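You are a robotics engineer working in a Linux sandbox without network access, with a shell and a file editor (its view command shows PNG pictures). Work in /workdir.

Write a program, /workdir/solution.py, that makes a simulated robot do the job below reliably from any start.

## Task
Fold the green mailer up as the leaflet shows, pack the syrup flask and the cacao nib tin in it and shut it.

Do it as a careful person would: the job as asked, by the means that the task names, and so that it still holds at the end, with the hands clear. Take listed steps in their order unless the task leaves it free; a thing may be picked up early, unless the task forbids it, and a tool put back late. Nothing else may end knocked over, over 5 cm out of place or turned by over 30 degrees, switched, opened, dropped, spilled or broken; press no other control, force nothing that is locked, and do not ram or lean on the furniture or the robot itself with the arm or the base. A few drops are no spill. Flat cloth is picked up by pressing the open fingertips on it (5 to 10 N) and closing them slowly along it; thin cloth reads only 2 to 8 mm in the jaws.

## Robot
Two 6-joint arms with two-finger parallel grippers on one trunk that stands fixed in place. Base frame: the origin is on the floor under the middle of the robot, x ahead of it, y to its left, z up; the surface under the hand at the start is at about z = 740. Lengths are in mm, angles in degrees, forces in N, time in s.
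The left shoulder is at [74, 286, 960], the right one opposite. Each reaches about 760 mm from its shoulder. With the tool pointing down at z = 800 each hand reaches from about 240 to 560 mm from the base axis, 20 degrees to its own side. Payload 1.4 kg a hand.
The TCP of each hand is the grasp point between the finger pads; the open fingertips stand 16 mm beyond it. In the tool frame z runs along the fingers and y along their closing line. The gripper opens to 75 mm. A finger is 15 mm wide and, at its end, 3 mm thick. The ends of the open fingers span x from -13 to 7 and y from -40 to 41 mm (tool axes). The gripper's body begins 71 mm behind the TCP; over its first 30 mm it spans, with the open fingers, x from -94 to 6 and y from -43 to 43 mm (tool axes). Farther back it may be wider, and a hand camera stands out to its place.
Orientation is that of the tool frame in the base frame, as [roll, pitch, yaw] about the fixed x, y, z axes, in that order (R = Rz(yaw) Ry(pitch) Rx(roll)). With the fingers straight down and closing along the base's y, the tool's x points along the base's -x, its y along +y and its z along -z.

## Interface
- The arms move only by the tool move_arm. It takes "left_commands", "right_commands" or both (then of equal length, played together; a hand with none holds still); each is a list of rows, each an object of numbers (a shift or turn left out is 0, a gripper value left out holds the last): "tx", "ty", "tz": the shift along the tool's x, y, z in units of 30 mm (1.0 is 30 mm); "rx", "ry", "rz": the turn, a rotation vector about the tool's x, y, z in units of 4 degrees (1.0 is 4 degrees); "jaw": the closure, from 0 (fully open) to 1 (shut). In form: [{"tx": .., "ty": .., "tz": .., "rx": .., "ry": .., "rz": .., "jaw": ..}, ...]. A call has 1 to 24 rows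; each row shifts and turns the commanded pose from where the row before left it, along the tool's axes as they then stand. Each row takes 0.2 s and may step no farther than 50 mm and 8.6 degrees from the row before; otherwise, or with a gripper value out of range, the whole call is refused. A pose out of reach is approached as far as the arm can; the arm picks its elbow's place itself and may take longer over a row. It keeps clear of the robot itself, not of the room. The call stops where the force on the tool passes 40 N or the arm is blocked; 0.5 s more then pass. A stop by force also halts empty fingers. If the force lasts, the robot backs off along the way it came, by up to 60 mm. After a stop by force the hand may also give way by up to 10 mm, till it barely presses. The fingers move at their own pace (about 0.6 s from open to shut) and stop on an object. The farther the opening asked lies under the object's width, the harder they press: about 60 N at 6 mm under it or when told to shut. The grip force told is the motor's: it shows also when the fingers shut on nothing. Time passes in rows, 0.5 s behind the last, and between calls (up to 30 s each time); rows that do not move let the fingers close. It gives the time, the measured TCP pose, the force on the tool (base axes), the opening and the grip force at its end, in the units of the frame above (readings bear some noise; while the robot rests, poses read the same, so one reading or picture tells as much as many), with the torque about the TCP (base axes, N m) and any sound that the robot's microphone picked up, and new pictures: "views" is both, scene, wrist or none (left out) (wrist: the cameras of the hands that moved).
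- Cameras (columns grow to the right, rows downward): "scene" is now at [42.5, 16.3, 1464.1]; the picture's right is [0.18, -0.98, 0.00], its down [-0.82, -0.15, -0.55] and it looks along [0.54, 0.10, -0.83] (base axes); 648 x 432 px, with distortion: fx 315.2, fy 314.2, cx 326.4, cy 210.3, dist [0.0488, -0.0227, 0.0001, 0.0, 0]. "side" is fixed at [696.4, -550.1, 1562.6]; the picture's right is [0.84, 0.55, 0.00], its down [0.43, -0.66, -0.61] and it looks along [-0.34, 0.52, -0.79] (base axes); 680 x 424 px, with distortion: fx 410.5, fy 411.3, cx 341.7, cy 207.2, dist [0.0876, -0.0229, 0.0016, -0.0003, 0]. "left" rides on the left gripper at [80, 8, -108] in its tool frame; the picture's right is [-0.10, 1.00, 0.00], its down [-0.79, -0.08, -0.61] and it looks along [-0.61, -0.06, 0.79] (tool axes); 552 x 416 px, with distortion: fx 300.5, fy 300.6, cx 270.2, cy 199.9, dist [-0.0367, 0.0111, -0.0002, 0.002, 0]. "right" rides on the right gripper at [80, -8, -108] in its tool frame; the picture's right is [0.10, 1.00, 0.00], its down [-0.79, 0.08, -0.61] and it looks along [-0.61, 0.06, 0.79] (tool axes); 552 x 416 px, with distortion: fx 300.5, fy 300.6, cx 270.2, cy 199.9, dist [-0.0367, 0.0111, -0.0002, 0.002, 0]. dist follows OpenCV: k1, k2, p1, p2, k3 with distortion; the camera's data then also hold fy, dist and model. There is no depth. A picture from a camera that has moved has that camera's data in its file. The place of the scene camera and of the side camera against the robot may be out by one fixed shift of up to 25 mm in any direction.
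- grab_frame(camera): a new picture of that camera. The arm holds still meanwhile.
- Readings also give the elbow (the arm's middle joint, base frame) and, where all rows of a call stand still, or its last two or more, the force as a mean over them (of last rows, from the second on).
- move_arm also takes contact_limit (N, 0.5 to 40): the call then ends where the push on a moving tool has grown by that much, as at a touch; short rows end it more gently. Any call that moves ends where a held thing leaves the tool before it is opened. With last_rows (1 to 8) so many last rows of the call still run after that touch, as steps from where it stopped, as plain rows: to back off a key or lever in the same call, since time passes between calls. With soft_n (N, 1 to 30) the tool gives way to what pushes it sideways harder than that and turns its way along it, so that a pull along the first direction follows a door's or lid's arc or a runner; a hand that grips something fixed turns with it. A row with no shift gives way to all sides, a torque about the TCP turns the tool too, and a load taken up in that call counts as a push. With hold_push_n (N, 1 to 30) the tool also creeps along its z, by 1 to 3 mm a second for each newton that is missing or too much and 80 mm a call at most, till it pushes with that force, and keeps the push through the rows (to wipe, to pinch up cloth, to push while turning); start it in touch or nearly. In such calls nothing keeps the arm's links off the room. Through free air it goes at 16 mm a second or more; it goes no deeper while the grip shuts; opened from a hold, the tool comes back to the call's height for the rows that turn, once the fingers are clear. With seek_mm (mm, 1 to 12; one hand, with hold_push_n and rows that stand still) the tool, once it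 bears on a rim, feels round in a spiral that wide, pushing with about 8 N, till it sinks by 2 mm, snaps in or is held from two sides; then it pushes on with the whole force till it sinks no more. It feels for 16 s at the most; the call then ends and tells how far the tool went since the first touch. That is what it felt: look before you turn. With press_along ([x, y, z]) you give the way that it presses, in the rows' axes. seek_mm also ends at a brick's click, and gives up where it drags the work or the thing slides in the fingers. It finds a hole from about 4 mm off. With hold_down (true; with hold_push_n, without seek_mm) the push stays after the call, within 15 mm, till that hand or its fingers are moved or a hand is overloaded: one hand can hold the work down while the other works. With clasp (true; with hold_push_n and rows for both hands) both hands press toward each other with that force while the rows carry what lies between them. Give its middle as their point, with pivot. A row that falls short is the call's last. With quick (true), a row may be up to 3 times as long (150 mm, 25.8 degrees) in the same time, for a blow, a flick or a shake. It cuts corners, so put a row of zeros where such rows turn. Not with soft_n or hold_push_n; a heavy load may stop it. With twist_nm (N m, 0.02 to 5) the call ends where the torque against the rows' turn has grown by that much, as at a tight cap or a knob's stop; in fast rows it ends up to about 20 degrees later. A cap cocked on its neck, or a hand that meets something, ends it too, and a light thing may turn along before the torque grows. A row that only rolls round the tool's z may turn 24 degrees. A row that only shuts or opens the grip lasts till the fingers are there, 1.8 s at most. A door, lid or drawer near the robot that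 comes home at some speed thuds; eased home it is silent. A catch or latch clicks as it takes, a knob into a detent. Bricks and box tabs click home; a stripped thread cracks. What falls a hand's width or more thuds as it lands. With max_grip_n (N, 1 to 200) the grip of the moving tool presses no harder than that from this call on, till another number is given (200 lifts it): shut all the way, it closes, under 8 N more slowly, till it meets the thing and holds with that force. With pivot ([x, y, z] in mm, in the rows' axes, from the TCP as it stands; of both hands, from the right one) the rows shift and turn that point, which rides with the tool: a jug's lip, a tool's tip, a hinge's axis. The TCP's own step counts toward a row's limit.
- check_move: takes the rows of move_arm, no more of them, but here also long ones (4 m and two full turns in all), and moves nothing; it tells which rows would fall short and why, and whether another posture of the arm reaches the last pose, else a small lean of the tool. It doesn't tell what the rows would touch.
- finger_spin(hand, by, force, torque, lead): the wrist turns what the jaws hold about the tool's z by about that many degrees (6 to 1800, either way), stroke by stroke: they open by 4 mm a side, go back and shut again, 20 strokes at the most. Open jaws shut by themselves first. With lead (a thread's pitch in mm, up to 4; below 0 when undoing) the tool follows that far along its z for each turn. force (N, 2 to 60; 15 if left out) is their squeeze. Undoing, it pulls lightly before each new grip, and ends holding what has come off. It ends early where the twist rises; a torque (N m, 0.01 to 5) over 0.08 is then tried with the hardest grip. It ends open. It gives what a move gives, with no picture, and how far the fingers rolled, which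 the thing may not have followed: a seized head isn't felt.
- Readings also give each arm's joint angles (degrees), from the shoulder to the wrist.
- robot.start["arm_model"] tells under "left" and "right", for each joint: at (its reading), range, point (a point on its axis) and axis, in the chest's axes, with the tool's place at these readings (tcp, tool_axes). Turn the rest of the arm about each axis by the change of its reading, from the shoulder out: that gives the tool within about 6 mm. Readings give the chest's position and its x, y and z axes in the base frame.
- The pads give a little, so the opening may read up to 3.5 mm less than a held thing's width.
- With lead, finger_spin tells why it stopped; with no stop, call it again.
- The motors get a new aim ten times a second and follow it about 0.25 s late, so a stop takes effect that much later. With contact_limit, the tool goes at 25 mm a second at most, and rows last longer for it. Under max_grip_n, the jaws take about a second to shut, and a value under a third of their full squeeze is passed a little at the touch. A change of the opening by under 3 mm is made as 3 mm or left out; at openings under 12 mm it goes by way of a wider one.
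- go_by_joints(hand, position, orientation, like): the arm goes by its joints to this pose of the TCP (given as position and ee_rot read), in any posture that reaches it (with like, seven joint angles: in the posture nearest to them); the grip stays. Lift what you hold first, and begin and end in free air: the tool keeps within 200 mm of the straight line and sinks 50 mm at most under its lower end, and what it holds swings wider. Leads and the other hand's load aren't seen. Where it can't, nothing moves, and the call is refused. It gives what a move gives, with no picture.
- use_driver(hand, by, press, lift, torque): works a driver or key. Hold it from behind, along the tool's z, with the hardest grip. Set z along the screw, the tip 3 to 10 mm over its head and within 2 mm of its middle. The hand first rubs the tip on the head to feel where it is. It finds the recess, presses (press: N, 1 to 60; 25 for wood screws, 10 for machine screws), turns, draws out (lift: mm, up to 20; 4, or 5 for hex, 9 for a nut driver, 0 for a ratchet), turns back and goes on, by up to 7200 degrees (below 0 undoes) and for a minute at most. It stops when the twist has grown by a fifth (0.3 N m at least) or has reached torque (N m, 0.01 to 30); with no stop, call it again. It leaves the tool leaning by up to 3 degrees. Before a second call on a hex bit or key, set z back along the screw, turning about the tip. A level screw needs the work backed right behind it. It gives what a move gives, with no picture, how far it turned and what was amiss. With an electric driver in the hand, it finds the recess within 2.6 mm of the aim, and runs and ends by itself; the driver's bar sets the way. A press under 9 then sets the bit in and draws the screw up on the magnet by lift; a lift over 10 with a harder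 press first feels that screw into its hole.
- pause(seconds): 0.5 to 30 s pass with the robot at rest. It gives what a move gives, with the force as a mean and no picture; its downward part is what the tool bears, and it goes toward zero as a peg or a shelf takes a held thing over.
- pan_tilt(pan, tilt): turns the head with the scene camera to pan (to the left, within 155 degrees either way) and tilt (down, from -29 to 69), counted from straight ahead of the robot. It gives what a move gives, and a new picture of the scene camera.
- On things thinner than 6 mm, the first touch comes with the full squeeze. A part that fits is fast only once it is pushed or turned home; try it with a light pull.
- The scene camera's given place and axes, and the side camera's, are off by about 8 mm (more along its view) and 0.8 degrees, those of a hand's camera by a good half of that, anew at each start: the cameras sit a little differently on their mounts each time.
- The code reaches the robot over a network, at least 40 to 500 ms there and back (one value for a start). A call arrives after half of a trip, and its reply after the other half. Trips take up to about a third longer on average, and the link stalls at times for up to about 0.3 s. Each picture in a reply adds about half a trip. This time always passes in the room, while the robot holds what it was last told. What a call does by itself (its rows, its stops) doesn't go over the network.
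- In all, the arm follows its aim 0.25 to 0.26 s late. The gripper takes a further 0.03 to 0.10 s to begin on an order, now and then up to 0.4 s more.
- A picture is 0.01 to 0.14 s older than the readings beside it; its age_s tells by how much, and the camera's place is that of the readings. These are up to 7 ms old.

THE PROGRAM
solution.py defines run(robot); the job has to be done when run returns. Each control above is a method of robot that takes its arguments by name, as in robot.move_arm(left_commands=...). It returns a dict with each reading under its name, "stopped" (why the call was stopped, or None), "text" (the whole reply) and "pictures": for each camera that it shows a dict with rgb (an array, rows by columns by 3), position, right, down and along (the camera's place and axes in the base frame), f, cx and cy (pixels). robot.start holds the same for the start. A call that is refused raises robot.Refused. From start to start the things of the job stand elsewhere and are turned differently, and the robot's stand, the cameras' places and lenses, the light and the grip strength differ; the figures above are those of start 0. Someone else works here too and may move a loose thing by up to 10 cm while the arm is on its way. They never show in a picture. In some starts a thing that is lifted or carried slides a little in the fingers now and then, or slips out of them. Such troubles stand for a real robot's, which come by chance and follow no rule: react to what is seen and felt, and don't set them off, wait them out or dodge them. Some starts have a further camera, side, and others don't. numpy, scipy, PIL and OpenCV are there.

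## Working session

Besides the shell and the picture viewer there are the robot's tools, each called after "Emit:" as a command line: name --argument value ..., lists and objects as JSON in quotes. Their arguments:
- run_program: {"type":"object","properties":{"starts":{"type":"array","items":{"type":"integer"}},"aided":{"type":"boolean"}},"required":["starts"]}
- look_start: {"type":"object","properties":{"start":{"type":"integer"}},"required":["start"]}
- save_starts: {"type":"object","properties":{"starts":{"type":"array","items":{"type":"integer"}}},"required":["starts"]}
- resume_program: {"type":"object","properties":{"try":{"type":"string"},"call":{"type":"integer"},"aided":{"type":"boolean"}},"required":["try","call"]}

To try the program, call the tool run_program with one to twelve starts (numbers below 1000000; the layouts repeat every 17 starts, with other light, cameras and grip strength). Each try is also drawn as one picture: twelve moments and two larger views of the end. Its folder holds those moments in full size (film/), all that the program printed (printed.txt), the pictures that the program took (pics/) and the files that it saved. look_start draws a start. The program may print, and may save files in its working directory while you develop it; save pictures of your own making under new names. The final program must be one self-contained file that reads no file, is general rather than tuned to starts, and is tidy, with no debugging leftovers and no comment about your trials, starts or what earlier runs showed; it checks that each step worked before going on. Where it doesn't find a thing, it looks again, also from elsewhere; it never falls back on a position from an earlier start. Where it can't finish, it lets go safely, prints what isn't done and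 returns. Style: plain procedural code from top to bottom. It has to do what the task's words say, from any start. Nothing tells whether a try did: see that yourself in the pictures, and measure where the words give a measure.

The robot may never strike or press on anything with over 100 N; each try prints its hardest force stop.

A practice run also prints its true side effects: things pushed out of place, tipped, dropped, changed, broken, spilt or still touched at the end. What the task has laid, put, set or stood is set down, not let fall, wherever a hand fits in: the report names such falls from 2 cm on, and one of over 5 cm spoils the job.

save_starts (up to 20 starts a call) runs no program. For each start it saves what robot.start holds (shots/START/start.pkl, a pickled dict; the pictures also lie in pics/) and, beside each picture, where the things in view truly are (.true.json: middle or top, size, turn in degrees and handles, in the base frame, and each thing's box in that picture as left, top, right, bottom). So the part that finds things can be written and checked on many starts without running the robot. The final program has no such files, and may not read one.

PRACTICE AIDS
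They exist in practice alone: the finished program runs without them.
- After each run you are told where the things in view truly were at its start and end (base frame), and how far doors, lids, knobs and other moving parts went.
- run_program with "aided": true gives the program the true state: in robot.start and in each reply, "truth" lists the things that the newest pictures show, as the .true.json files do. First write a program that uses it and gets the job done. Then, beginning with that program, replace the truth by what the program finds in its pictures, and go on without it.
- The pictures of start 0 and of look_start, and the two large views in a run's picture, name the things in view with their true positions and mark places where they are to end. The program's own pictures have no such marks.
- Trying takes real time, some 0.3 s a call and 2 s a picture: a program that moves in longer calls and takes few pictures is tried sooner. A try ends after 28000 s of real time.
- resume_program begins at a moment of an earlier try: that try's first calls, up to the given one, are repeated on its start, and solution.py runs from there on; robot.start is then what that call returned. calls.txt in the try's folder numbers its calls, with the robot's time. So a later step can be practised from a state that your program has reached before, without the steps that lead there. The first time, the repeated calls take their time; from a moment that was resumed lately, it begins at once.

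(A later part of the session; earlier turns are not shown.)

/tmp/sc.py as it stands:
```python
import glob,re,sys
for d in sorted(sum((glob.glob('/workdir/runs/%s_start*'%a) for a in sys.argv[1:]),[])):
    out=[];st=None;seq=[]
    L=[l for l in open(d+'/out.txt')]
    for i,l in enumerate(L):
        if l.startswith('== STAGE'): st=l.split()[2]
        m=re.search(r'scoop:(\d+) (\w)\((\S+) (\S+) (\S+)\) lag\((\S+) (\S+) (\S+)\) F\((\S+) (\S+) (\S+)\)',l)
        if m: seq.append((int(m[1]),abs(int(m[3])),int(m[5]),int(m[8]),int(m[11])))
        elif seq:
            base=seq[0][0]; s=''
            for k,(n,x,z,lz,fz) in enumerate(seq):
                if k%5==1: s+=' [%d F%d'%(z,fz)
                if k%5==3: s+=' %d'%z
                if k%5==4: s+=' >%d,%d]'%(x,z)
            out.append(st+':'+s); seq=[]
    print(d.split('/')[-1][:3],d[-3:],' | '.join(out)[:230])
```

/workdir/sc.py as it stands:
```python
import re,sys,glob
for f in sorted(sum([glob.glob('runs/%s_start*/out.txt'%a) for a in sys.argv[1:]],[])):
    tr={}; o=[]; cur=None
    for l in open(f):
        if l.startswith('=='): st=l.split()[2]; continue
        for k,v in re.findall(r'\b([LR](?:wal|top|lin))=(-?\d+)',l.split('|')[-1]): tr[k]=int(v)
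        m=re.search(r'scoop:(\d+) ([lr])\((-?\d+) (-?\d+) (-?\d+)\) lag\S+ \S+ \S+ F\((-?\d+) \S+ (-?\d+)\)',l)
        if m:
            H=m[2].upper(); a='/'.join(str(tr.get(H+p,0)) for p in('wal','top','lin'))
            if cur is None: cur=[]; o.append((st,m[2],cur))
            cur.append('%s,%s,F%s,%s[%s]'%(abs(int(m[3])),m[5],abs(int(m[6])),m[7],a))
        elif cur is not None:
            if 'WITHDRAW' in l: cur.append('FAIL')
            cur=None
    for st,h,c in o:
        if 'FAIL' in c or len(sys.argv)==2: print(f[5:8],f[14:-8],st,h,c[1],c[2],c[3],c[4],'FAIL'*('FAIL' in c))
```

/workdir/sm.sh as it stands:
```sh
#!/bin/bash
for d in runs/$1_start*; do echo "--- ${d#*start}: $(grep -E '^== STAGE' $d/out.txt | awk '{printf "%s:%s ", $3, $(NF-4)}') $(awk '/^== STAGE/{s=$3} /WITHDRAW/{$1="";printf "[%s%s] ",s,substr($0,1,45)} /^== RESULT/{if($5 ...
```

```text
truly, parts that move: green mailer left inner wall turns from 90 (shut) to 0 (open) degrees: 0 at the start, 0 to 108.1 on the way, 87.4 at the end; green mailer left wall top turns from 90 (shut) to 0 (open) degrees: 0 at the start, -0.2 to 99.3 on the way, 92 at the end; green mailer left outer wall turns from 90 (shut) to 0 (open) degrees: -0 at the start, -1.7 to 90.4 on the way, 89.6 at the end; green mailer left front ear turns from 90 (shut) to 0 (open) degrees: -0 at the start, -1.3 to 165.8 on the way, 89.5 at the end; green mailer left back ear turns from 90 (shut) to 0 (open) degrees: 0 at the start, -0.3 to 160.9 on the way, 89.5 at the end; green mailer front wall turns from 90 (shut) to 0 (open) degrees: 0 at the start, -10.5 to 136.6 on the way, 89.3 at the end; green mailer left lid wing turns from 90 (shut) to 0 (open) degrees: 0 at the start, -0.6 to 172 on the way, 92.7 at the end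; green mailer back wall turns from 90 (shut) to 0 (open) degrees: -0 at the start, -0 to 136.9 on the way, 91.1 at the end
The mailer is folded, packed and shut.

start 205: the program ran to its end; ended at 666 s after 335 calls; force stops 0; side effects: none; picture: runs/066_start205/film.png
truly, at the start (base frame, mm): green mailer middle [377.0, 31.0, 741.0], turned -87.0 degrees; syrup flask middle [363.0, 335.0, 751.0], turned 62.0 degrees; green mailer inside top [381.0, 32.0, 743.0], turned -87.0 degrees; cacao nib tin middle [369.0, -333.0, 750.0], turned 86.0 degrees; green mailer right front ear middle [294.0, -89.0, 741.0], turned to -0.0 degrees (shut 90.0, open 0.0); green mailer right wall top middle [386.0, -134.0, 741.0], turned to 0.0 degrees (shut 90.0, open 0.0); green mailer right inner wall middle [388.0, -171.0, 741.0], turned to 0.0 degrees (shut 90.0, open 0.0); green mailer right outer wall middle [384.0, -96.0, 741.0], turned to -0.0 degrees (shut 90.0, open 0.0); green mailer front wall middle [287.0, 26.0, 741.0], turned to 0.0 degrees (shut 90.0, open 0.0); green mailer right back ear middle [473.0, -79.0, 741.0], turned to 0.0 degrees (shut 90.0, open 0.0); green mailer back wall middle [468.0, 36.0, 741.0], turned to -0.0 degrees (shut 90.0, open 0.0); green mailer left inner wall middle [366.0, 234.0, 741.0], turned to 0.0 degrees (shut 90.0, open 0.0); green mailer right lid wing middle [563.0, -66.0, 741.0], turned to 0.0 degrees (shut 90.0, open 0.0); green mailer left front ear middle [281.0, 141.0, 741.0], turned to -0.0 degrees (shut 90.0, open 0.0); green mailer left wall top middle [368.0, 197.0, 741.0], turned to 0.0 degrees (shut 90.0, open 0.0); green mailer left outer wall middle [370.0, 159.0, 741.0], turned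 to -0.0 degrees (shut 90.0, open 0.0)
truly, at the end (base frame, mm): green mailer middle [390.0, 5.0, 741.0], turned -91.0 degrees; syrup flask middle [418.0, -7.0, 754.0], turned -91.0 degrees; green mailer inside top [394.0, 5.0, 743.0], turned -91.0 degrees; cacao nib tin middle [418.0, 3.0, 775.0], turned 89.0 degrees; green mailer left wall top middle [392.0, 95.0, 810.0], turned to 91.6 degrees (shut 90.0, open 0.0); green mailer right wall top middle [388.0, -85.0, 810.0], turned to 91.7 degrees (shut 90.0, open 0.0); green mailer left front ear middle [360.0, 96.0, 775.0], turned to 89.5 degrees (shut 90.0, open 0.0); green mailer right front ear middle [356.0, -85.0, 775.0], turned to 89.5 degrees (shut 90.0, open 0.0); green mailer left outer wall middle [392.0, 98.0, 776.0], turned to 89.6 degrees (shut 90.0, open 0.0); green mailer right outer wall middle [388.0, -89.0, 776.0], turned to 89.6 degrees (shut 90.0, open 0.0); green mailer left inner wall middle [391.0, 91.0, 776.0], turned to 87.8 degrees (shut 90.0, open 0.0); green mailer left lid wing middle [393.0, 86.0, 783.0], turned to 93.0 degrees (shut 90.0, open 0.0); green mailer right inner wall middle [388.0, -81.0, 776.0], turned to 87.7 degrees (shut 90.0, open 0.0); green mailer right lid wing middle [390.0, -76.0, 783.0], turned to 93.1 degrees (shut 90.0, open 0.0); green mailer left back ear middle [422.0, 94.0, 774.0], turned to 89.5 degrees (shut 90.0, open 0.0); green mailer right back ear middle [419.0, -86.0, 774.0], turned to 89.5 degrees (shut 90.0, open 0.0)
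truly, parts that move: green mailer right front ear turns from 90 (shut) to 0 (open) degrees: -0 at the start, -2.8 to 166.9 on the way, 89.5 at the end; green mailer right wall top turns from 90 (shut) to 0 (open) degrees: 0 at the start, -1.7 to 98.9 on the way, 91.7 at the end; green mailer right inner wall turns from 90 (shut) to 0 (open) degrees: 0 at the start, -1.9 to 110.8 on the way, 87.7 at the end; green mailer right outer wall turns from 90 (shut) to 0 (open) degrees: -0 at the start, -0.3 to 120.1 on the way, 89.6 at the end; green mailer front wall turns from 90 (shut) to 0 (open) degrees: 0 at the start, -9.6 to 136.7 on the way, 89.3 at the end; green mailer right back ear turns from 90 (shut) to 0 (open) degrees: 0 at the start, -1.1 to 161.9 on the way, 89.5 at the end; green mailer back wall turns from 90 (shut) to 0 (open) degrees: -0 at the start, -0 to 136.9 on the way, 91.1 at the end; green mailer left inner wall turns from 90 (shut) to 0 (open) degrees: 0 at the start, 0 to 110.1 on the way, 87.8 at the end
The mailer is folded, packed and shut.

start 206: the program ran to its end; ended at 732 s after 379 calls; force stops 0; side effects: none; picture: runs/066_start206/film.png
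truly, at the start (base frame, mm): green mailer middle [287.0, 2.0, 741.0], turned -89.0 degrees; syrup flask middle [522.0, 306.0, 751.0], turned 67.0 degrees; green mailer inside top [291.0, 2.0, 743.0], turned -89.0 degrees; cacao nib tin middle [456.0, -232.0, 750.0], turned -27.0 degrees; green mailer left outer wall middle [285.0, 130.0, 741.0], turned to -0.0 degrees (shut 90.0, open 0.0); green mailer left back ear middle [375.0, 119.0, 741.0], turned to 0.0 degrees (shut 90.0, open 0.0); green mailer left wall top middle [284.0, 168.0, 741.0], turned to 0.0 degrees (shut 90.0, open 0.0); green mailer left inner wall middle [283.0, 205.0, 741.0], turned to 0.0 degrees (shut 90.0, open 0.0); green mailer left front ear middle [195.0, 115.0, 741.0], turned to -0.0 degrees (shut 90.0, open 0.0); green mailer back wall middle [378.0, 4.0, 741.0], turned to -0.0 degrees (shut 90.0, open 0.0); green mailer left lid wing middle [465.0, 113.0, 741.0], turned to 0.0 degrees (shut 90.0, open 0.0); green mailer front wall middle [197.0, 0.0, 741.0], turned to 0.0 degrees (shut 90.0, open 0.0); green mailer lid middle [468.0, 6.0, 741.0], turned to -0.0 degrees (shut 90.0, open 0.0); green mailer right back ear middle [379.0, -111.0, 741.0], turned to 0.0 degrees (shut 90.0, open 0.0); green mailer right outer wall middle [290.0, -126.0, 741.0], turned to -0.0 degrees (shut 90.0, open 0.0); green mailer tuck flap middle [553.0, 7.0, 741.0], turned to -0.0 degrees (shut 90.0, open 0.0)
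truly, at the end (base frame, mm): green mailer middle [391.0, -3.0, 741.0], turned -91.0 degrees; syrup flask middle [420.0, -11.0, 754.0], turned -91.0 degrees; green mailer inside top [395.0, -3.0, 743.0], turned -91.0 degrees; cacao nib tin middle [419.0, -1.0, 775.0], turned 89.0 degrees; green mailer left wall top middle [393.0, 87.0, 810.0], turned to 91.0 degrees (shut 90.0, open 0.0); green mailer right wall top middle [390.0, -93.0, 810.0], turned to 92.0 degrees (shut 90.0, open 0.0); green mailer left front ear middle [361.0, 88.0, 775.0], turned to 89.5 degrees (shut 90.0, open 0.0); green mailer right front ear middle [358.0, -93.0, 775.0], turned to 89.5 degrees (shut 90.0, open 0.0); green mailer left outer wall middle [393.0, 90.0, 776.0], turned to 89.6 degrees (shut 90.0, open 0.0); green mailer right outer wall middle [390.0, -97.0, 776.0], turned to 89.6 degrees (shut 90.0, open 0.0); green mailer left inner wall middle [393.0, 83.0, 776.0], turned to 88.4 degrees (shut 90.0, open 0.0); green mailer left lid wing middle [394.0, 77.0, 783.0], turned to 93.0 degrees (shut 90.0, open 0.0); green mailer right inner wall middle [390.0, -90.0, 776.0], turned to 87.4 degrees (shut 90.0, open 0.0); green mailer right lid wing middle [391.0, -84.0, 783.0], turned to 92.9 degrees (shut 90.0, open 0.0); green mailer left back ear middle [424.0, 86.0, 774.0], turned to 89.5 degrees (shut 90.0, open 0.0); green mailer right back ear middle [420.0, -94.0, 774.0], turned to 89.5 degrees (shut 90.0, open 0.0)
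truly, parts that move: green mailer left outer wall turns from 90 (shut) to 0 (open) degrees: -0 at the start, -1.7 to 90.4 on the way, 89.6 at the end; green mailer left back ear turns from 90 (shut) to 0 (open) degrees: 0 at the start, -0.5 to 164.9 on the way, 89.5 at the end; green mailer left wall top turns from 90 (shut) to 0 (open) degrees: 0 at the start, 0 to 98.1 on the way, 91 at the end; green mailer left inner wall turns from 90 (shut) to 0 (open) degrees: 0 at the start, 0 to 108.7 on the way, 88.4 at the end; green mailer left front ear turns from 90 (shut) to 0 (open) degrees: -0 at the start, -2 to 169.6 on the way, 89.5 at the end; green mailer back wall turns from 90 (shut) to 0 (open) degrees: -0 at the start, -0 to 137 on the way, 91.1 at the end; green mailer left lid wing turns from 90 (shut) to 0 (open) degrees: 0 at the start, -0.7 to 172 on the way, 93 at the end; green mailer front wall turns from 90 (shut) to 0 (open) degrees: 0 at the start, -9.3 to 136.9 on the way, 89.3 at the end
The mailer is folded, packed and shut.

start 207: the program ran to its end; ended at 626 s after 324 calls; force stops 0; side effects: none; picture: runs/066_start207/film.png
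truly, at the start (base frame, mm): green mailer middle [391.0, 127.0, 741.0], turned -64.0 degrees; syrup flask middle [421.0, 501.0, 751.0], turned 136.0 degrees; green mailer inside top [395.0, 129.0, 743.0], turned -64.0 degrees; cacao nib tin middle [582.0, -126.0, 750.0], turned 146.0 degrees; green mailer left inner wall middle [303.0, 310.0, 741.0], turned to 0.0 degrees (shut 90.0, open 0.0); green mailer left wall top middle [319.0, 277.0, 741.0], turned to 0.0 degrees (shut 90.0, open 0.0); green mailer left outer wall middle [336.0, 243.0, 741.0], turned to -0.0 degrees (shut 90.0, open 0.0); green mailer right inner wall middle [480.0, -55.0, 741.0], turned to 0.0 degrees (shut 90.0, open 0.0); green mailer left front ear middle [261.0, 192.0, 741.0], turned to -0.0 degrees (shut 90.0, open 0.0); green mailer left back ear middle [422.0, 270.0, 741.0], turned to 0.0 degrees (shut 90.0, open 0.0)
truly, at the end (base frame, mm): green mailer middle [381.0, 2.0, 741.0], turned -90.0 degrees; syrup flask middle [410.0, 23.0, 754.0], turned 90.0 degrees; green mailer inside top [385.0, 2.0, 743.0], turned -90.0 degrees; cacao nib tin middle [410.0, 3.0, 775.0], turned -90.0 degrees; green mailer left wall top middle [382.0, 93.0, 810.0], turned to 91.8 degrees (shut 90.0, open 0.0); green mailer right wall top middle [381.0, -88.0, 810.0], turned to 90.5 degrees (shut 90.0, open 0.0); green mailer left front ear middle [350.0, 93.0, 775.0], turned to 89.5 degrees (shut 90.0, open 0.0); green mailer left outer wall middle [382.0, 96.0, 776.0], turned to 89.6 degrees (shut 90.0, open 0.0); green mailer right front ear middle [349.0, -87.0, 775.0], turned to 89.5 degrees (shut 90.0, open 0.0); green mailer left inner wall middle [382.0, 89.0, 776.0], turned to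 87.6 degrees (shut 90.0, open 0.0); green mailer left lid wing middle [383.0, 83.0, 783.0], turned to 92.6 degrees (shut 90.0, open 0.0); green mailer right outer wall middle [381.0, -91.0, 776.0], turned to 89.6 degrees (shut 90.0, open 0.0); green mailer left back ear middle [412.0, 92.0, 774.0], turned to 89.5 degrees (shut 90.0, open 0.0); green mailer right inner wall middle [381.0, -84.0, 776.0], turned to 88.9 degrees (shut 90.0, open 0.0); green mailer right lid wing middle [382.0, -78.0, 783.0], turned to 92.7 degrees (shut 90.0, open 0.0); green mailer right back ear middle [412.0, -88.0, 774.0], turned to 89.5 degrees (shut 90.0, open 0.0)
truly, parts that move: green mailer left inner wall turns from 90 (shut) to 0 (open) degrees: 0 at the start, 0 to 110.5 on the way, 87.6 at the end; green mailer left wall top turns from 90 (shut) to 0 (open) degrees: 0 at the start, 0 to 99.6 on the way, 91.8 at the end; green mailer left outer wall turns from 90 (shut) to 0 (open) degrees: -0 at the start, -1.4 to 90.4 on the way, 89.6 at the end; green mailer right inner wall turns from 90 (shut) to 0 (open) degrees: 0 at the start, -4.1 to 108.3 on the way, 88.9 at the end; green mailer left front ear turns from 90 (shut) to 0 (open) degrees: -0 at the start, -1.5 to 158.1 on the way, 89.5 at the end; green mailer left back ear turns from 90 (shut) to 0 (open) degrees: 0 at the start, -0.7 to 160.1 on the way, 89.5 at the end; green mailer left lid wing turns from 90 (shut) to 0 (open) degrees: 0 at the start, -0.6 to 172 on the way, 92.6 at the end; green mailer back wall turns from 90 (shut) to 0 (open) degrees: -0 at the start, -0 to 136.8 on the way, 91.1 at the end
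The mailer is folded, packed and shut.

start 208: the program ran to its end; ended at 687 s after 320 calls; force stops 0; side effects: none; picture: runs/066_start208/film.png
truly, at the start (base frame, mm): green mailer middle [297.0, 15.0, 741.0], turned -111.0 degrees; syrup flask middle [303.0, 419.0, 751.0], turned -60.0 degrees; green mailer inside top [301.0, 14.0, 743.0], turned -111.0 degrees; cacao nib tin middle [442.0, -244.0, 750.0], turned 65.0 degrees; green mailer left inner wall middle [368.0, 205.0, 741.0], turned to 0.0 degrees (shut 90.0, open 0.0); green mailer right back ear middle [341.0, -124.0, 741.0], turned to 0.0 degrees (shut 90.0, open 0.0); green mailer left wall top middle [355.0, 170.0, 741.0], turned to 0.0 degrees (shut 90.0, open 0.0); green mailer right outer wall middle [252.0, -105.0, 741.0], turned to -0.0 degrees (shut 90.0, open 0.0); green mailer left outer wall middle [342.0, 135.0, 741.0], turned to -0.0 degrees (shut 90.0, open 0.0); green mailer back wall middle [382.0, -17.0, 741.0], turned to -0.0 degrees (shut 90.0, open 0.0); green mailer right wall top middle [239.0, -140.0, 741.0], turned to 0.0 degrees (shut 90.0, open 0.0); green mailer left front ear middle [254.0, 154.0, 741.0], turned to -0.0 degrees (shut 90.0, open 0.0); green mailer right lid wing middle [428.0, -149.0, 741.0], turned to 0.0 degrees (shut 90.0, open 0.0); green mailer right inner wall middle [226.0, -175.0, 741.0], turned to 0.0 degrees (shut 90.0, open 0.0); green mailer lid middle [466.0, -48.0, 741.0], turned to -0.0 degrees (shut 90.0, open 0.0); green mailer left back ear middle [421.0, 91.0, 741.0], turned to 0.0 degrees (shut 90.0, open 0.0)
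truly, at the end (base frame, mm): green mailer middle [410.0, -7.0, 741.0], turned -92.0 degrees; syrup flask middle [439.0, -11.0, 754.0], turned -92.0 degrees; cacao nib tin middle [438.0, -11.0, 775.0], turned 88.0 degrees; green mailer right wall top middle [407.0, -97.0, 811.0], turned to 90.3 degrees (shut 90.0, open 0.0); green mailer left wall top middle [414.0, 83.0, 810.0], turned to 91.9 degrees (shut 90.0, open 0.0); green mailer right front ear middle [375.0, -95.0, 775.0], turned to 89.5 degrees (shut 90.0, open 0.0); green mailer left front ear middle [383.0, 85.0, 775.0], turned to 89.5 degrees (shut 90.0, open 0.0); green mailer right outer wall middle [406.0, -100.0, 776.0], turned to 89.6 degrees (shut 90.0, open 0.0); green mailer left outer wall middle [414.0, 87.0, 776.0], turned to 89.6 degrees (shut 90.0, open 0.0); green mailer right inner wall middle [407.0, -93.0, 777.0], turned to 89.1 degrees (shut 90.0, open 0.0); green mailer right lid wing middle [409.0, -87.0, 783.0], turned to 93.3 degrees (shut 90.0, open 0.0); green mailer left inner wall middle [414.0, 80.0, 776.0], turned to 87.5 degrees (shut 90.0, open 0.0); green mailer left lid wing middle [415.0, 74.0, 783.0], turned to 93.7 degrees (shut 90.0, open 0.0); green mailer right back ear middle [437.0, -98.0, 774.0], turned to 89.5 degrees (shut 90.0, open 0.0); green mailer left back ear middle [445.0, 82.0, 774.0], turned to 89.5 degrees (shut 90.0, open 0.0); green mailer lid middle [411.0, -7.0, 808.0], turned to 91.3 degrees (shut 90.0, open 0.0)
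truly, parts that move: green mailer left inner wall turns from 90 (shut) to 0 (open) degrees: 0 at the start, 0 to 105.5 on the way, 87.5 at the end; green mailer right back ear turns from 90 (shut) to 0 (open) degrees: 0 at the start, -1 to 157.1 on the way, 89.5 at the end; green mailer left wall top turns from 90 (shut) to 0 (open) degrees: 0 at the start, 0 to 99.6 on the way, 91.9 at the end; green mailer right outer wall turns from 90 (shut) to 0 (open) degrees: -0 at the start, -0 to 120 on the way, 89.6 at the end; green mailer left outer wall turns from 90 (shut) to 0 (open) degrees: -0 at the start, -1.6 to 90.4 on the way, 89.6 at the end; green mailer back wall turns from 90 (shut) to 0 (open) degrees: -0 at the start, -0 to 136.9 on the way, 91.1 at the end; green mailer right wall top turns from 90 (shut) to 0 (open) degrees: 0 at the start, -2.2 to 99.4 on the way, 90.3 at the end; green mailer left front ear turns from 90 (shut) to 0 (open) degrees: -0 at the start, -1.9 to 165.4 on the way, 89.5 at the end
The mailer is folded, packed and shut.

start 209: the program ran to its end; ended at 700 s after 413 calls; force stops 0; side effects: none; picture: runs/066_start209/film.png
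truly, at the start (base frame, mm): green mailer middle [353.0, 101.0, 741.0], turned -117.0 degrees; syrup flask middle [548.0, 334.0, 751.0], turned 128.0 degrees; green mailer inside top [356.0, 99.0, 743.0], turned -117.0 degrees; cacao nib tin middle [501.0, -212.0, 750.0], turned -6.0 degrees; green mailer left front ear middle [325.0, 244.0, 741.0], turned to -0.0 degrees (shut 90.0, open 0.0); green mailer left inner wall middle [445.0, 282.0, 741.0], turned to 0.0 degrees (shut 90.0, open 0.0); green mailer right inner wall middle [260.0, -80.0, 741.0], turned to 0.0 degrees (shut 90.0, open 0.0); green mailer left wall top middle [428.0, 249.0, 741.0], turned to 0.0 degrees (shut 90.0, open 0.0); basil capsule middle [447.0, 895.0, 751.0], turned -90.0 degrees; green mailer right wall top middle [277.0, -47.0, 741.0], turned to 0.0 degrees (shut 90.0, open 0.0); green mailer left outer wall middle [411.0, 215.0, 741.0], turned to -0.0 degrees (shut 90.0, open 0.0); green mailer right lid wing middle [464.0, -77.0, 741.0], turned to 0.0 degrees (shut 90.0, open 0.0); green mailer right back ear middle [380.0, -42.0, 741.0], turned to 0.0 degrees (shut 90.0, open 0.0)
truly, at the end (base frame, mm): green mailer middle [390.0, 4.0, 741.0], turned -90.0 degrees; syrup flask middle [419.0, 15.0, 754.0], turned 90.0 degrees; green mailer inside top [394.0, 4.0, 743.0], turned -90.0 degrees; green mailer left wall top middle [390.0, 94.0, 810.0], turned to 91.4 degrees (shut 90.0, open 0.0); green mailer right wall top middle [391.0, -86.0, 810.0], turned to 91.1 degrees (shut 90.0, open 0.0); green mailer left outer wall middle [390.0, 97.0, 776.0], turned to 89.6 degrees (shut 90.0, open 0.0); green mailer right outer wall middle [391.0, -90.0, 776.0], turned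 to 89.6 degrees (shut 90.0, open 0.0); green mailer left inner wall middle [390.0, 90.0, 776.0], turned to 88.0 degrees (shut 90.0, open 0.0); green mailer right inner wall middle [391.0, -82.0, 776.0], turned to 88.3 degrees (shut 90.0, open 0.0); green mailer left lid wing middle [392.0, 85.0, 783.0], turned to 92.8 degrees (shut 90.0, open 0.0); green mailer right lid wing middle [392.0, -77.0, 783.0], turned to 92.4 degrees (shut 90.0, open 0.0); green mailer lid middle [391.0, 4.0, 808.0], turned to 91.3 degrees (shut 90.0, open 0.0); green mailer front wall middle [334.0, 4.0, 776.0], turned to 89.3 degrees (shut 90.0, open 0.0); green mailer tuck flap middle [337.0, 4.0, 775.0], turned to 88.3 degrees (shut 90.0, open 0.0); green mailer back wall middle [446.0, 4.0, 776.0], turned to 91.1 degrees (shut 90.0, open 0.0)
truly, parts that move: green mailer left front ear turns from 90 (shut) to 0 (open) degrees: -0 at the start, -1.9 to 170.8 on the way, 89.5 at the end; green mailer left inner wall turns from 90 (shut) to 0 (open) degrees: 0 at the start, 0 to 107 on the way, 88 at the end; green mailer right inner wall turns from 90 (shut) to 0 (open) degrees: 0 at the start, -3.5 to 109 on the way, 88.3 at the end; green mailer left wall top turns from 90 (shut) to 0 (open) degrees: 0 at the start, 0 to 99.6 on the way, 91.4 at the end; green mailer right wall top turns from 90 (shut) to 0 (open) degrees: 0 at the start, -3 to 99.2 on the way, 91.1 at the end; green mailer left outer wall turns from 90 (shut) to 0 (open) degrees: -0 at the start, -1.7 to 90.4 on the way, 89.6 at the end; green mailer right lid wing turns from 90 (shut) to 0 (open) degrees: 0 at the start, -0.5 to 172 on the way, 92.4 at the end; green mailer right back ear turns from 90 (shut) to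 0 (open) degrees: 0 at the start, -4.1 to 154.5 on the way, 89.5 at the end
The mailer is folded, packed and shut.

start 210: the program ran to its end; ended at 635 s after 344 calls; force stops 0; side effects: none; picture: runs/066_start210/film.png
truly, at the start (base frame, mm): green mailer middle [321.0, -153.0, 741.0], turned -79.0 degrees; syrup flask middle [413.0, 235.0, 751.0], turned -71.0 degrees; green mailer inside top [325.0, -152.0, 743.0], turned -79.0 degrees; cacao nib tin middle [292.0, -533.0, 750.0], turned -60.0 degrees; green mailer left wall top middle [290.0, 10.0, 741.0], turned to 0.0 degrees (shut 90.0, open 0.0); green mailer left inner wall middle [282.0, 47.0, 741.0], turned to 0.0 degrees (shut 90.0, open 0.0); green mailer left outer wall middle [297.0, -27.0, 741.0], turned to -0.0 degrees (shut 90.0, open 0.0); green mailer left front ear middle [211.0, -57.0, 741.0], turned to -0.0 degrees (shut 90.0, open 0.0); green mailer left back ear middle [387.0, -23.0, 741.0], turned to 0.0 degrees (shut 90.0, open 0.0); green mailer right outer wall middle [345.0, -279.0, 741.0], turned to -0.0 degrees (shut 90.0, open 0.0); green mailer right wall top middle [352.0, -316.0, 741.0], turned to 0.0 degrees (shut 90.0, open 0.0); green mailer right inner wall middle [360.0, -352.0, 741.0], turned to 0.0 degrees (shut 90.0, open 0.0); green mailer right front ear middle [255.0, -283.0, 741.0], turned to -0.0 degrees (shut 90.0, open 0.0); green mailer front wall middle [232.0, -170.0, 741.0], turned to 0.0 degrees (shut 90.0, open 0.0); green mailer right back ear middle [431.0, -249.0, 741.0], turned to 0.0 degrees (shut 90.0, open 0.0); green mailer left lid wing middle [478.0, -13.0, 741.0], turned to 0.0 degrees (shut 90.0, open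 0.0)
truly, at the end (base frame, mm): green mailer middle [387.0, 0.0, 741.0], turned -91.0 degrees; syrup flask middle [415.0, -12.0, 754.0], turned -91.0 degrees; green mailer inside top [391.0, 0.0, 743.0], turned -91.0 degrees; cacao nib tin middle [415.0, -3.0, 775.0], turned 89.0 degrees; green mailer left wall top middle [388.0, 90.0, 810.0], turned to 91.5 degrees (shut 90.0, open 0.0); green mailer right wall top middle [386.0, -90.0, 811.0], turned to 90.2 degrees (shut 90.0, open 0.0); green mailer left front ear middle [356.0, 91.0, 775.0], turned to 89.5 degrees (shut 90.0, open 0.0); green mailer right front ear middle [354.0, -90.0, 775.0], turned to 89.5 degrees (shut 90.0, open 0.0); green mailer left outer wall middle [388.0, 94.0, 776.0], turned to 89.6 degrees (shut 90.0, open 0.0); green mailer right outer wall middle [386.0, -93.0, 776.0], turned to 89.6 degrees (shut 90.0, open 0.0); green mailer left inner wall middle [388.0, 87.0, 776.0], turned to 87.9 degrees (shut 90.0, open 0.0); green mailer right inner wall middle [386.0, -86.0, 777.0], turned to 89.2 degrees (shut 90.0, open 0.0); green mailer left lid wing middle [389.0, 81.0, 783.0], turned to 92.4 degrees (shut 90.0, open 0.0); green mailer right lid wing middle [388.0, -81.0, 783.0], turned to 92.4 degrees (shut 90.0, open 0.0); green mailer left back ear middle [419.0, 90.0, 774.0], turned to 89.5 degrees (shut 90.0, open 0.0); green mailer right back ear middle [417.0, -90.0, 774.0], turned to 89.5 degrees (shut 90.0, open 0.0)
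truly, parts that move: green mailer left wall top turns from 90 (shut) to 0 (open) degrees: 0 at the start, -0.2 to 99.5 on the way, 91.5 at the end; green mailer left inner wall turns from 90 (shut) to 0 (open) degrees: 0 at the start, 0 to 107.9 on the way, 87.9 at the end; green mailer left outer wall turns from 90 (shut) to 0 (open) degrees: -0 at the start, -1.6 to 90.4 on the way, 89.6 at the end; green mailer left front ear turns from 90 (shut) to 0 (open) degrees: -0 at the start, -1.9 to 169.1 on the way, 89.5 at the end; green mailer left back ear turns from 90 (shut) to 0 (open) degrees: 0 at the start, -0.4 to 158.6 on the way, 89.5 at the end; green mailer right outer wall turns from 90 (shut) to 0 (open) degrees: -0 at the start, -0 to 119.8 on the way, 89.6 at the end; green mailer right wall top turns from 90 (shut) to 0 (open) degrees: 0 at the start, -3.4 to 98.8 on the way, 90.2 at the end; green mailer right inner wall turns from 90 (shut) to 0 (open) degrees: 0 at the start, -3 to 110.1 on the way, 89.2 at the end
The mailer is folded, packed and shut.

start 212: the program ran to its end; ended at 707 s after 404 calls; force stops 0; side effects: none; picture: runs/066_start212/film.png
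truly, at the start (base frame, mm): green mailer middle [375.0, 32.0, 741.0], turned -60.0 degrees; syrup flask middle [312.0, 325.0, 751.0], turned 49.0 degrees; green mailer inside top [378.0, 34.0, 743.0], turned -60.0 degrees; cacao nib tin middle [437.0, -292.0, 750.0], turned -7.0 degrees; green mailer right front ear middle [356.0, -113.0, 741.0], turned to -0.0 degrees (shut 90.0, open 0.0); green mailer left outer wall middle [310.0, 142.0, 741.0], turned to -0.0 degrees (shut 90.0, open 0.0); green mailer front wall middle [296.0, -14.0, 741.0], turned to 0.0 degrees (shut 90.0, open 0.0); green mailer left wall top middle [291.0, 175.0, 741.0], turned to 0.0 degrees (shut 90.0, open 0.0); green mailer left inner wall middle [272.0, 207.0, 741.0], turned to 0.0 degrees (shut 90.0, open 0.0); green mailer right outer wall middle [440.0, -79.0, 741.0], turned to -0.0 degrees (shut 90.0, open 0.0); green mailer left front ear middle [239.0, 86.0, 741.0], turned to -0.0 degrees (shut 90.0, open 0.0); green mailer left back ear middle [394.0, 176.0, 741.0], turned to 0.0 degrees (shut 90.0, open 0.0); green mailer right wall top middle [459.0, -111.0, 741.0], turned to 0.0 degrees (shut 90.0, open 0.0); green mailer right inner wall middle [478.0, -143.0, 741.0], turned to 0.0 degrees (shut 90.0, open 0.0); green mailer back wall middle [453.0, 78.0, 741.0], turned to -0.0 degrees (shut 90.0, open 0.0); green mailer left lid wing middle [476.0, 216.0, 741.0], turned to 0.0 degrees (shut 90.0, open 0.0)
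truly, at the end (base frame, mm): green mailer middle [375.0, -3.0, 741.0], turned -91.0 degrees; syrup flask middle [403.0, -11.0, 754.0], turned -91.0 degrees; green mailer inside top [379.0, -3.0, 743.0], turned -91.0 degrees; cacao nib tin middle [403.0, 0.0, 775.0], turned 89.0 degrees; green mailer left wall top middle [376.0, 87.0, 810.0], turned to 91.2 degrees (shut 90.0, open 0.0); green mailer right wall top middle [373.0, -93.0, 811.0], turned to 89.9 degrees (shut 90.0, open 0.0); green mailer left front ear middle [344.0, 87.0, 775.0], turned to 89.5 degrees (shut 90.0, open 0.0); green mailer right front ear middle [341.0, -93.0, 775.0], turned to 89.5 degrees (shut 90.0, open 0.0); green mailer left outer wall middle [376.0, 90.0, 776.0], turned to 89.6 degrees (shut 90.0, open 0.0); green mailer right outer wall middle [373.0, -97.0, 776.0], turned to 89.6 degrees (shut 90.0, open 0.0); green mailer left inner wall middle [376.0, 83.0, 776.0], turned to 88.2 degrees (shut 90.0, open 0.0); green mailer right inner wall middle [373.0, -90.0, 777.0], turned to 89.5 degrees (shut 90.0, open 0.0); green mailer left lid wing middle [377.0, 78.0, 783.0], turned to 92.2 degrees (shut 90.0, open 0.0); green mailer right lid wing middle [375.0, -84.0, 783.0], turned to 92.8 degrees (shut 90.0, open 0.0); green mailer right back ear middle [404.0, -94.0, 774.0], turned to 89.5 degrees (shut 90.0, open 0.0); green mailer left back ear middle [407.0, 86.0, 774.0], turned to 89.5 degrees (shut 90.0, open 0.0)
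truly, parts that move: green mailer right front ear turns from 90 (shut) to 0 (open) degrees: -0 at the start, -3 to 164.6 on the way, 89.5 at the end; green mailer left outer wall turns from 90 (shut) to 0 (open) degrees: -0 at the start, -1.6 to 90.4 on the way, 89.6 at the end; green mailer front wall turns from 90 (shut) to 0 (open) degrees: 0 at the start, -7.2 to 136.7 on the way, 89.3 at the end; green mailer left wall top turns from 90 (shut) to 0 (open) degrees: 0 at the start, -1.2 to 99.5 on the way, 91.2 at the end; green mailer left inner wall turns from 90 (shut) to 0 (open) degrees: 0 at the start, -1.3 to 107 on the way, 88.2 at the end; green mailer right outer wall turns from 90 (shut) to 0 (open) degrees: -0 at the start, -0 to 120.4 on the way, 89.6 at the end; green mailer left front ear turns from 90 (shut) to 0 (open) degrees: -0 at the start, -1.3 to 163.4 on the way, 89.5 at the end; green mailer left back ear turns from 90 (shut) to 0 (open) degrees: 0 at the start, -0.4 to 161.4 on the way, 89.5 at the end
The mailer is folded, packed and shut.

start 213: the program ran to its end; ended at 661 s after 329 calls; force stops 0; side effects: none; picture: runs/066_start213/film.png
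truly, at the start (base frame, mm): green mailer middle [372.0, 40.0, 741.0], turned -87.0 degrees; syrup flask middle [418.0, 437.0, 751.0], turned -33.0 degrees; green mailer inside top [376.0, 41.0, 743.0], turned -87.0 degrees; cacao nib tin middle [338.0, -378.0, 750.0], turned -93.0 degrees; green mailer left wall top middle [363.0, 206.0, 741.0], turned to 0.0 degrees (shut 90.0, open 0.0); green mailer left outer wall middle [365.0, 168.0, 741.0], turned to -0.0 degrees (shut 90.0, open 0.0); green mailer right front ear middle [289.0, -79.0, 741.0], turned to -0.0 degrees (shut 90.0, open 0.0); green mailer left inner wall middle [361.0, 243.0, 741.0], turned to 0.0 degrees (shut 90.0, open 0.0); green mailer right wall top middle [381.0, -125.0, 741.0], turned to 0.0 degrees (shut 90.0, open 0.0); green mailer right outer wall middle [379.0, -87.0, 741.0], turned to -0.0 degrees (shut 90.0, open 0.0); green mailer right inner wall middle [383.0, -162.0, 741.0], turned to 0.0 degrees (shut 90.0, open 0.0); green mailer left front ear middle [276.0, 150.0, 741.0], turned to -0.0 degrees (shut 90.0, open 0.0); green mailer left back ear middle [455.0, 160.0, 741.0], turned to 0.0 degrees (shut 90.0, open 0.0); green mailer front wall middle [281.0, 35.0, 741.0], turned to 0.0 degrees (shut 90.0, open 0.0); green mailer right back ear middle [468.0, -70.0, 741.0], turned to 0.0 degrees (shut 90.0, open 0.0); green mailer back wall middle [463.0, 45.0, 741.0], turned to -0.0 degrees (shut 90.0, open 0.0)
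truly, at the end (base frame, mm): green mailer middle [384.0, -3.0, 741.0], turned -91.0 degrees; syrup flask middle [412.0, -7.0, 754.0], turned -91.0 degrees; green mailer inside top [388.0, -3.0, 743.0], turned -91.0 degrees; cacao nib tin middle [411.0, -8.0, 775.0], turned -91.0 degrees; green mailer right wall top middle [383.0, -93.0, 810.0], turned to 91.0 degrees (shut 90.0, open 0.0); green mailer left wall top middle [385.0, 87.0, 810.0], turned to 91.7 degrees (shut 90.0, open 0.0); green mailer right front ear middle [351.0, -92.0, 775.0], turned to 89.5 degrees (shut 90.0, open 0.0); green mailer left front ear middle [353.0, 88.0, 775.0], turned to 89.5 degrees (shut 90.0, open 0.0); green mailer right outer wall middle [383.0, -96.0, 776.0], turned to 89.6 degrees (shut 90.0, open 0.0); green mailer left outer wall middle [385.0, 91.0, 776.0], turned to 89.6 degrees (shut 90.0, open 0.0); green mailer right inner wall middle [383.0, -89.0, 776.0], turned to 88.4 degrees (shut 90.0, open 0.0); green mailer right lid wing middle [384.0, -83.0, 783.0], turned to 93.0 degrees (shut 90.0, open 0.0); green mailer left inner wall middle [385.0, 84.0, 776.0], turned to 87.7 degrees (shut 90.0, open 0.0); green mailer left lid wing middle [387.0, 78.0, 783.0], turned to 92.9 degrees (shut 90.0, open 0.0); green mailer right back ear middle [413.0, -93.0, 774.0], turned to 89.5 degrees (shut 90.0, open 0.0); green mailer left back ear middle [416.0, 87.0, 774.0], turned to 89.5 degrees (shut 90.0, open 0.0)
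truly, parts that move: green mailer left wall top turns from 90 (shut) to 0 (open) degrees: 0 at the start, 0 to 99.6 on the way, 91.7 at the end; green mailer left outer wall turns from 90 (shut) to 0 (open) degrees: -0 at the start, -2.2 to 90.4 on the way, 89.6 at the end; green mailer right front ear turns from 90 (shut) to 0 (open) degrees: -0 at the start, -3.3 to 164.8 on the way, 89.5 at the end; green mailer left inner wall turns from 90 (shut) to 0 (open) degrees: 0 at the start, 0 to 108.2 on the way, 87.7 at the end; green mailer right wall top turns from 90 (shut) to 0 (open) degrees: 0 at the start, -2.6 to 95.7 on the way, 91 at the end; green mailer right outer wall turns from 90 (shut) to 0 (open) degrees: -0 at the start, -0 to 120 on the way, 89.6 at the end; green mailer right inner wall turns from 90 (shut) to 0 (open) degrees: 0 at the start, -3.1 to 110.7 on the way, 88.4 at the end; green mailer left front ear turns from 90 (shut) to 0 (open) degrees: -0 at the start, -1.6 to 165 on the way, 89.5 at the end
The mailer is folded, packed and shut.

start 214: the program ran to its end; ended at 669 s after 342 calls; force stops 0; side effects: none; picture: runs/066_start214/film.png
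truly, at the start (base frame, mm): green mailer middle [376.0, -28.0, 741.0], turned -122.0 degrees; syrup flask middle [402.0, 324.0, 751.0], turned -4.0 degrees; green mailer inside top [379.0, -30.0, 743.0], turned -122.0 degrees; cacao nib tin middle [541.0, -316.0, 750.0], turned -157.0 degrees; green mailer left front ear middle [360.0, 117.0, 741.0], turned to -0.0 degrees (shut 90.0, open 0.0); green mailer front wall middle [299.0, 20.0, 741.0], turned to 0.0 degrees (shut 90.0, open 0.0); green mailer left outer wall middle [443.0, 81.0, 741.0], turned to -0.0 degrees (shut 90.0, open 0.0); green mailer left wall top middle [463.0, 113.0, 741.0], turned to 0.0 degrees (shut 90.0, open 0.0); green mailer left inner wall middle [483.0, 145.0, 741.0], turned to 0.0 degrees (shut 90.0, open 0.0); green mailer right front ear middle [239.0, -78.0, 741.0], turned to -0.0 degrees (shut 90.0, open 0.0); green mailer left back ear middle [513.0, 23.0, 741.0], turned to 0.0 degrees (shut 90.0, open 0.0); green mailer back wall middle [453.0, -76.0, 741.0], turned to -0.0 degrees (shut 90.0, open 0.0); green mailer right outer wall middle [308.0, -136.0, 741.0], turned to -0.0 degrees (shut 90.0, open 0.0); green mailer right wall top middle [288.0, -169.0, 741.0], turned to 0.0 degrees (shut 90.0, open 0.0); green mailer right inner wall middle [269.0, -200.0, 741.0], turned to 0.0 degrees (shut 90.0, open 0.0); green mailer right back ear middle [391.0, -173.0, 741.0], turned to 0.0 degrees (shut 90.0, open 0.0)
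truly, at the end (base frame, mm): green mailer middle [379.0, -4.0, 741.0], turned -91.0 degrees; syrup flask middle [407.0, -10.0, 754.0], turned -92.0 degrees; green mailer inside top [383.0, -4.0, 743.0], turned -91.0 degrees; cacao nib tin middle [407.0, -10.0, 775.0], turned -92.0 degrees; green mailer left wall top middle [381.0, 86.0, 810.0], turned to 91.4 degrees (shut 90.0, open 0.0); green mailer right wall top middle [377.0, -94.0, 810.0], turned to 90.7 degrees (shut 90.0, open 0.0); green mailer left front ear middle [349.0, 87.0, 775.0], turned to 89.5 degrees (shut 90.0, open 0.0); green mailer right front ear middle [346.0, -93.0, 775.0], turned to 89.5 degrees (shut 90.0, open 0.0); green mailer left outer wall middle [381.0, 90.0, 776.0], turned to 89.6 degrees (shut 90.0, open 0.0); green mailer right outer wall middle [377.0, -97.0, 776.0], turned to 89.6 degrees (shut 90.0, open 0.0); green mailer left inner wall middle [381.0, 82.0, 776.0], turned to 88.0 degrees (shut 90.0, open 0.0); green mailer left lid wing middle [383.0, 77.0, 783.0], turned to 93.2 degrees (shut 90.0, open 0.0); green mailer right inner wall middle [377.0, -90.0, 776.0], turned to 88.7 degrees (shut 90.0, open 0.0); green mailer right lid wing middle [379.0, -85.0, 783.0], turned to 92.6 degrees (shut 90.0, open 0.0); green mailer left back ear middle [412.0, 85.0, 774.0], turned to 89.5 degrees (shut 90.0, open 0.0); green mailer right back ear middle [408.0, -95.0, 774.0], turned to 89.5 degrees (shut 90.0, open 0.0)
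truly, parts that move: green mailer left front ear turns from 90 (shut) to 0 (open) degrees: -0 at the start, -1.9 to 166.2 on the way, 89.5 at the end; green mailer front wall turns from 90 (shut) to 0 (open) degrees: 0 at the start, -4 to 137.6 on the way, 89.3 at the end; green mailer left outer wall turns from 90 (shut) to 0 (open) degrees: -0 at the start, -2 to 90.4 on the way, 89.6 at the end; green mailer left wall top turns from 90 (shut) to 0 (open) degrees: 0 at the start, 0 to 99.6 on the way, 91.4 at the end; green mailer left inner wall turns from 90 (shut) to 0 (open) degrees: 0 at the start, 0 to 107.1 on the way, 88 at the end; green mailer right front ear turns from 90 (shut) to 0 (open) degrees: -0 at the start, -3.6 to 162.7 on the way, 89.5 at the end; green mailer left back ear turns from 90 (shut) to 0 (open) degrees: 0 at the start, -0.3 to 163.3 on the way, 89.5 at the end; green mailer back wall turns from 90 (shut) to 0 (open) degrees: -0 at the start, -0 to 137 on the way, 91.1 at the end
The mailer is folded, packed and shut.
```

```bash
cd /workdir; ./sm.sh 066 | sed 's/^--- \([0-9]*\): [^[]*/\1 /'; python3 /tmp/sc.py 066 | sed 's/\[[^]>]*>/[/g'; for d in runs/066_start*; do echo ${d#*start} $(grep "== RESULT 14" $d/out.txt | tail -1 | grep -oE "(lid|tuck|syrup|cacao)=(\([^)]*\)|[0-9]+)"); done
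```

```text
102 [8 an end wall has given way] [8 the end walls do not stand upright] [8 an end wall has given way] 
177 [8 the end walls do not stand upright] 
186 
205 
206 [8 the end walls do not stand upright] [13 False] 
207 
208 
209 [8 the end walls do not stand upright] [11 stopped in row 2 (right hand): the held thin] 
210 
212 [8 the end walls do not stand upright] [8 the end walls do not stand upright] 
213 
214 
066 102 3: [219,3] | 7: [219,2] | 9: [220,1]
066 177 3: [220,2] | 7: [219,2] | 9: [220,3]
066 186 3: [222,4] | 7: [220,5] | 9: [220,3]
066 205 3: [221,4] | 7: [218,3] | 9: [221,4]
066 206 3: [219,2] | 7: [220,3] | 9: [221,4]
066 207 3: [222,4] | 7: [220,3] | 9: [220,3]
066 208 3: [220,2] | 7: [219,2] | 9: [220,4]
066 209 3: [220,2] | 7: [218,2] | 9: [220,4]
066 210 3: [222,3] | 7: [219,3] | 9: [220,3]
066 212 3: [220,3] | 7: [218,3] | 9: [221,4]
066 213 3: [221,3] | 7: [219,3] | 9: [220,3]
066 214 3: [220,2] | 7: [218,2] | 9: [222,4]
102 syrup=(409 -10 754 -92 0) cacao=(409 -11 775 -92 0) lid=91 tuck=88
177 syrup=(417 6 754 90 0) cacao=(417 -8 775 90 0) lid=91 tuck=88
186 syrup=(407 -15 754 -91 0) cacao=(406 -9 775 89 0) lid=91 tuck=88
205 syrup=(418 -7 754 -91 0) cacao=(418 3 775 89 0) lid=91 tuck=88
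206 syrup=(420 -11 754 -91 0) cacao=(419 -1 775 89 0) lid=91 tuck=88
207 syrup=(410 23 754 90 0) cacao=(410 3 775 -90 0) lid=91 tuck=88
208 syrup=(439 -11 754 -92 0) cacao=(438 -11 775 88 0) lid=91 tuck=88
209 syrup=(419 15 754 90 0) cacao=(419 2 775 90 0) lid=91 tuck=88
210 syrup=(415 -12 754 -91 0) cacao=(415 -3 775 89 0) lid=91 tuck=88
212 syrup=(403 -11 754 -91 0) cacao=(403 0 775 89 0) lid=91 tuck=88
213 syrup=(412 -7 754 -91 0) cacao=(411 -8 775 -91 0) lid=91 tuck=88
214 syrup=(407 -10 754 -92 0) cacao=(407 -10 775 -92 0) lid=91 tuck=88
```

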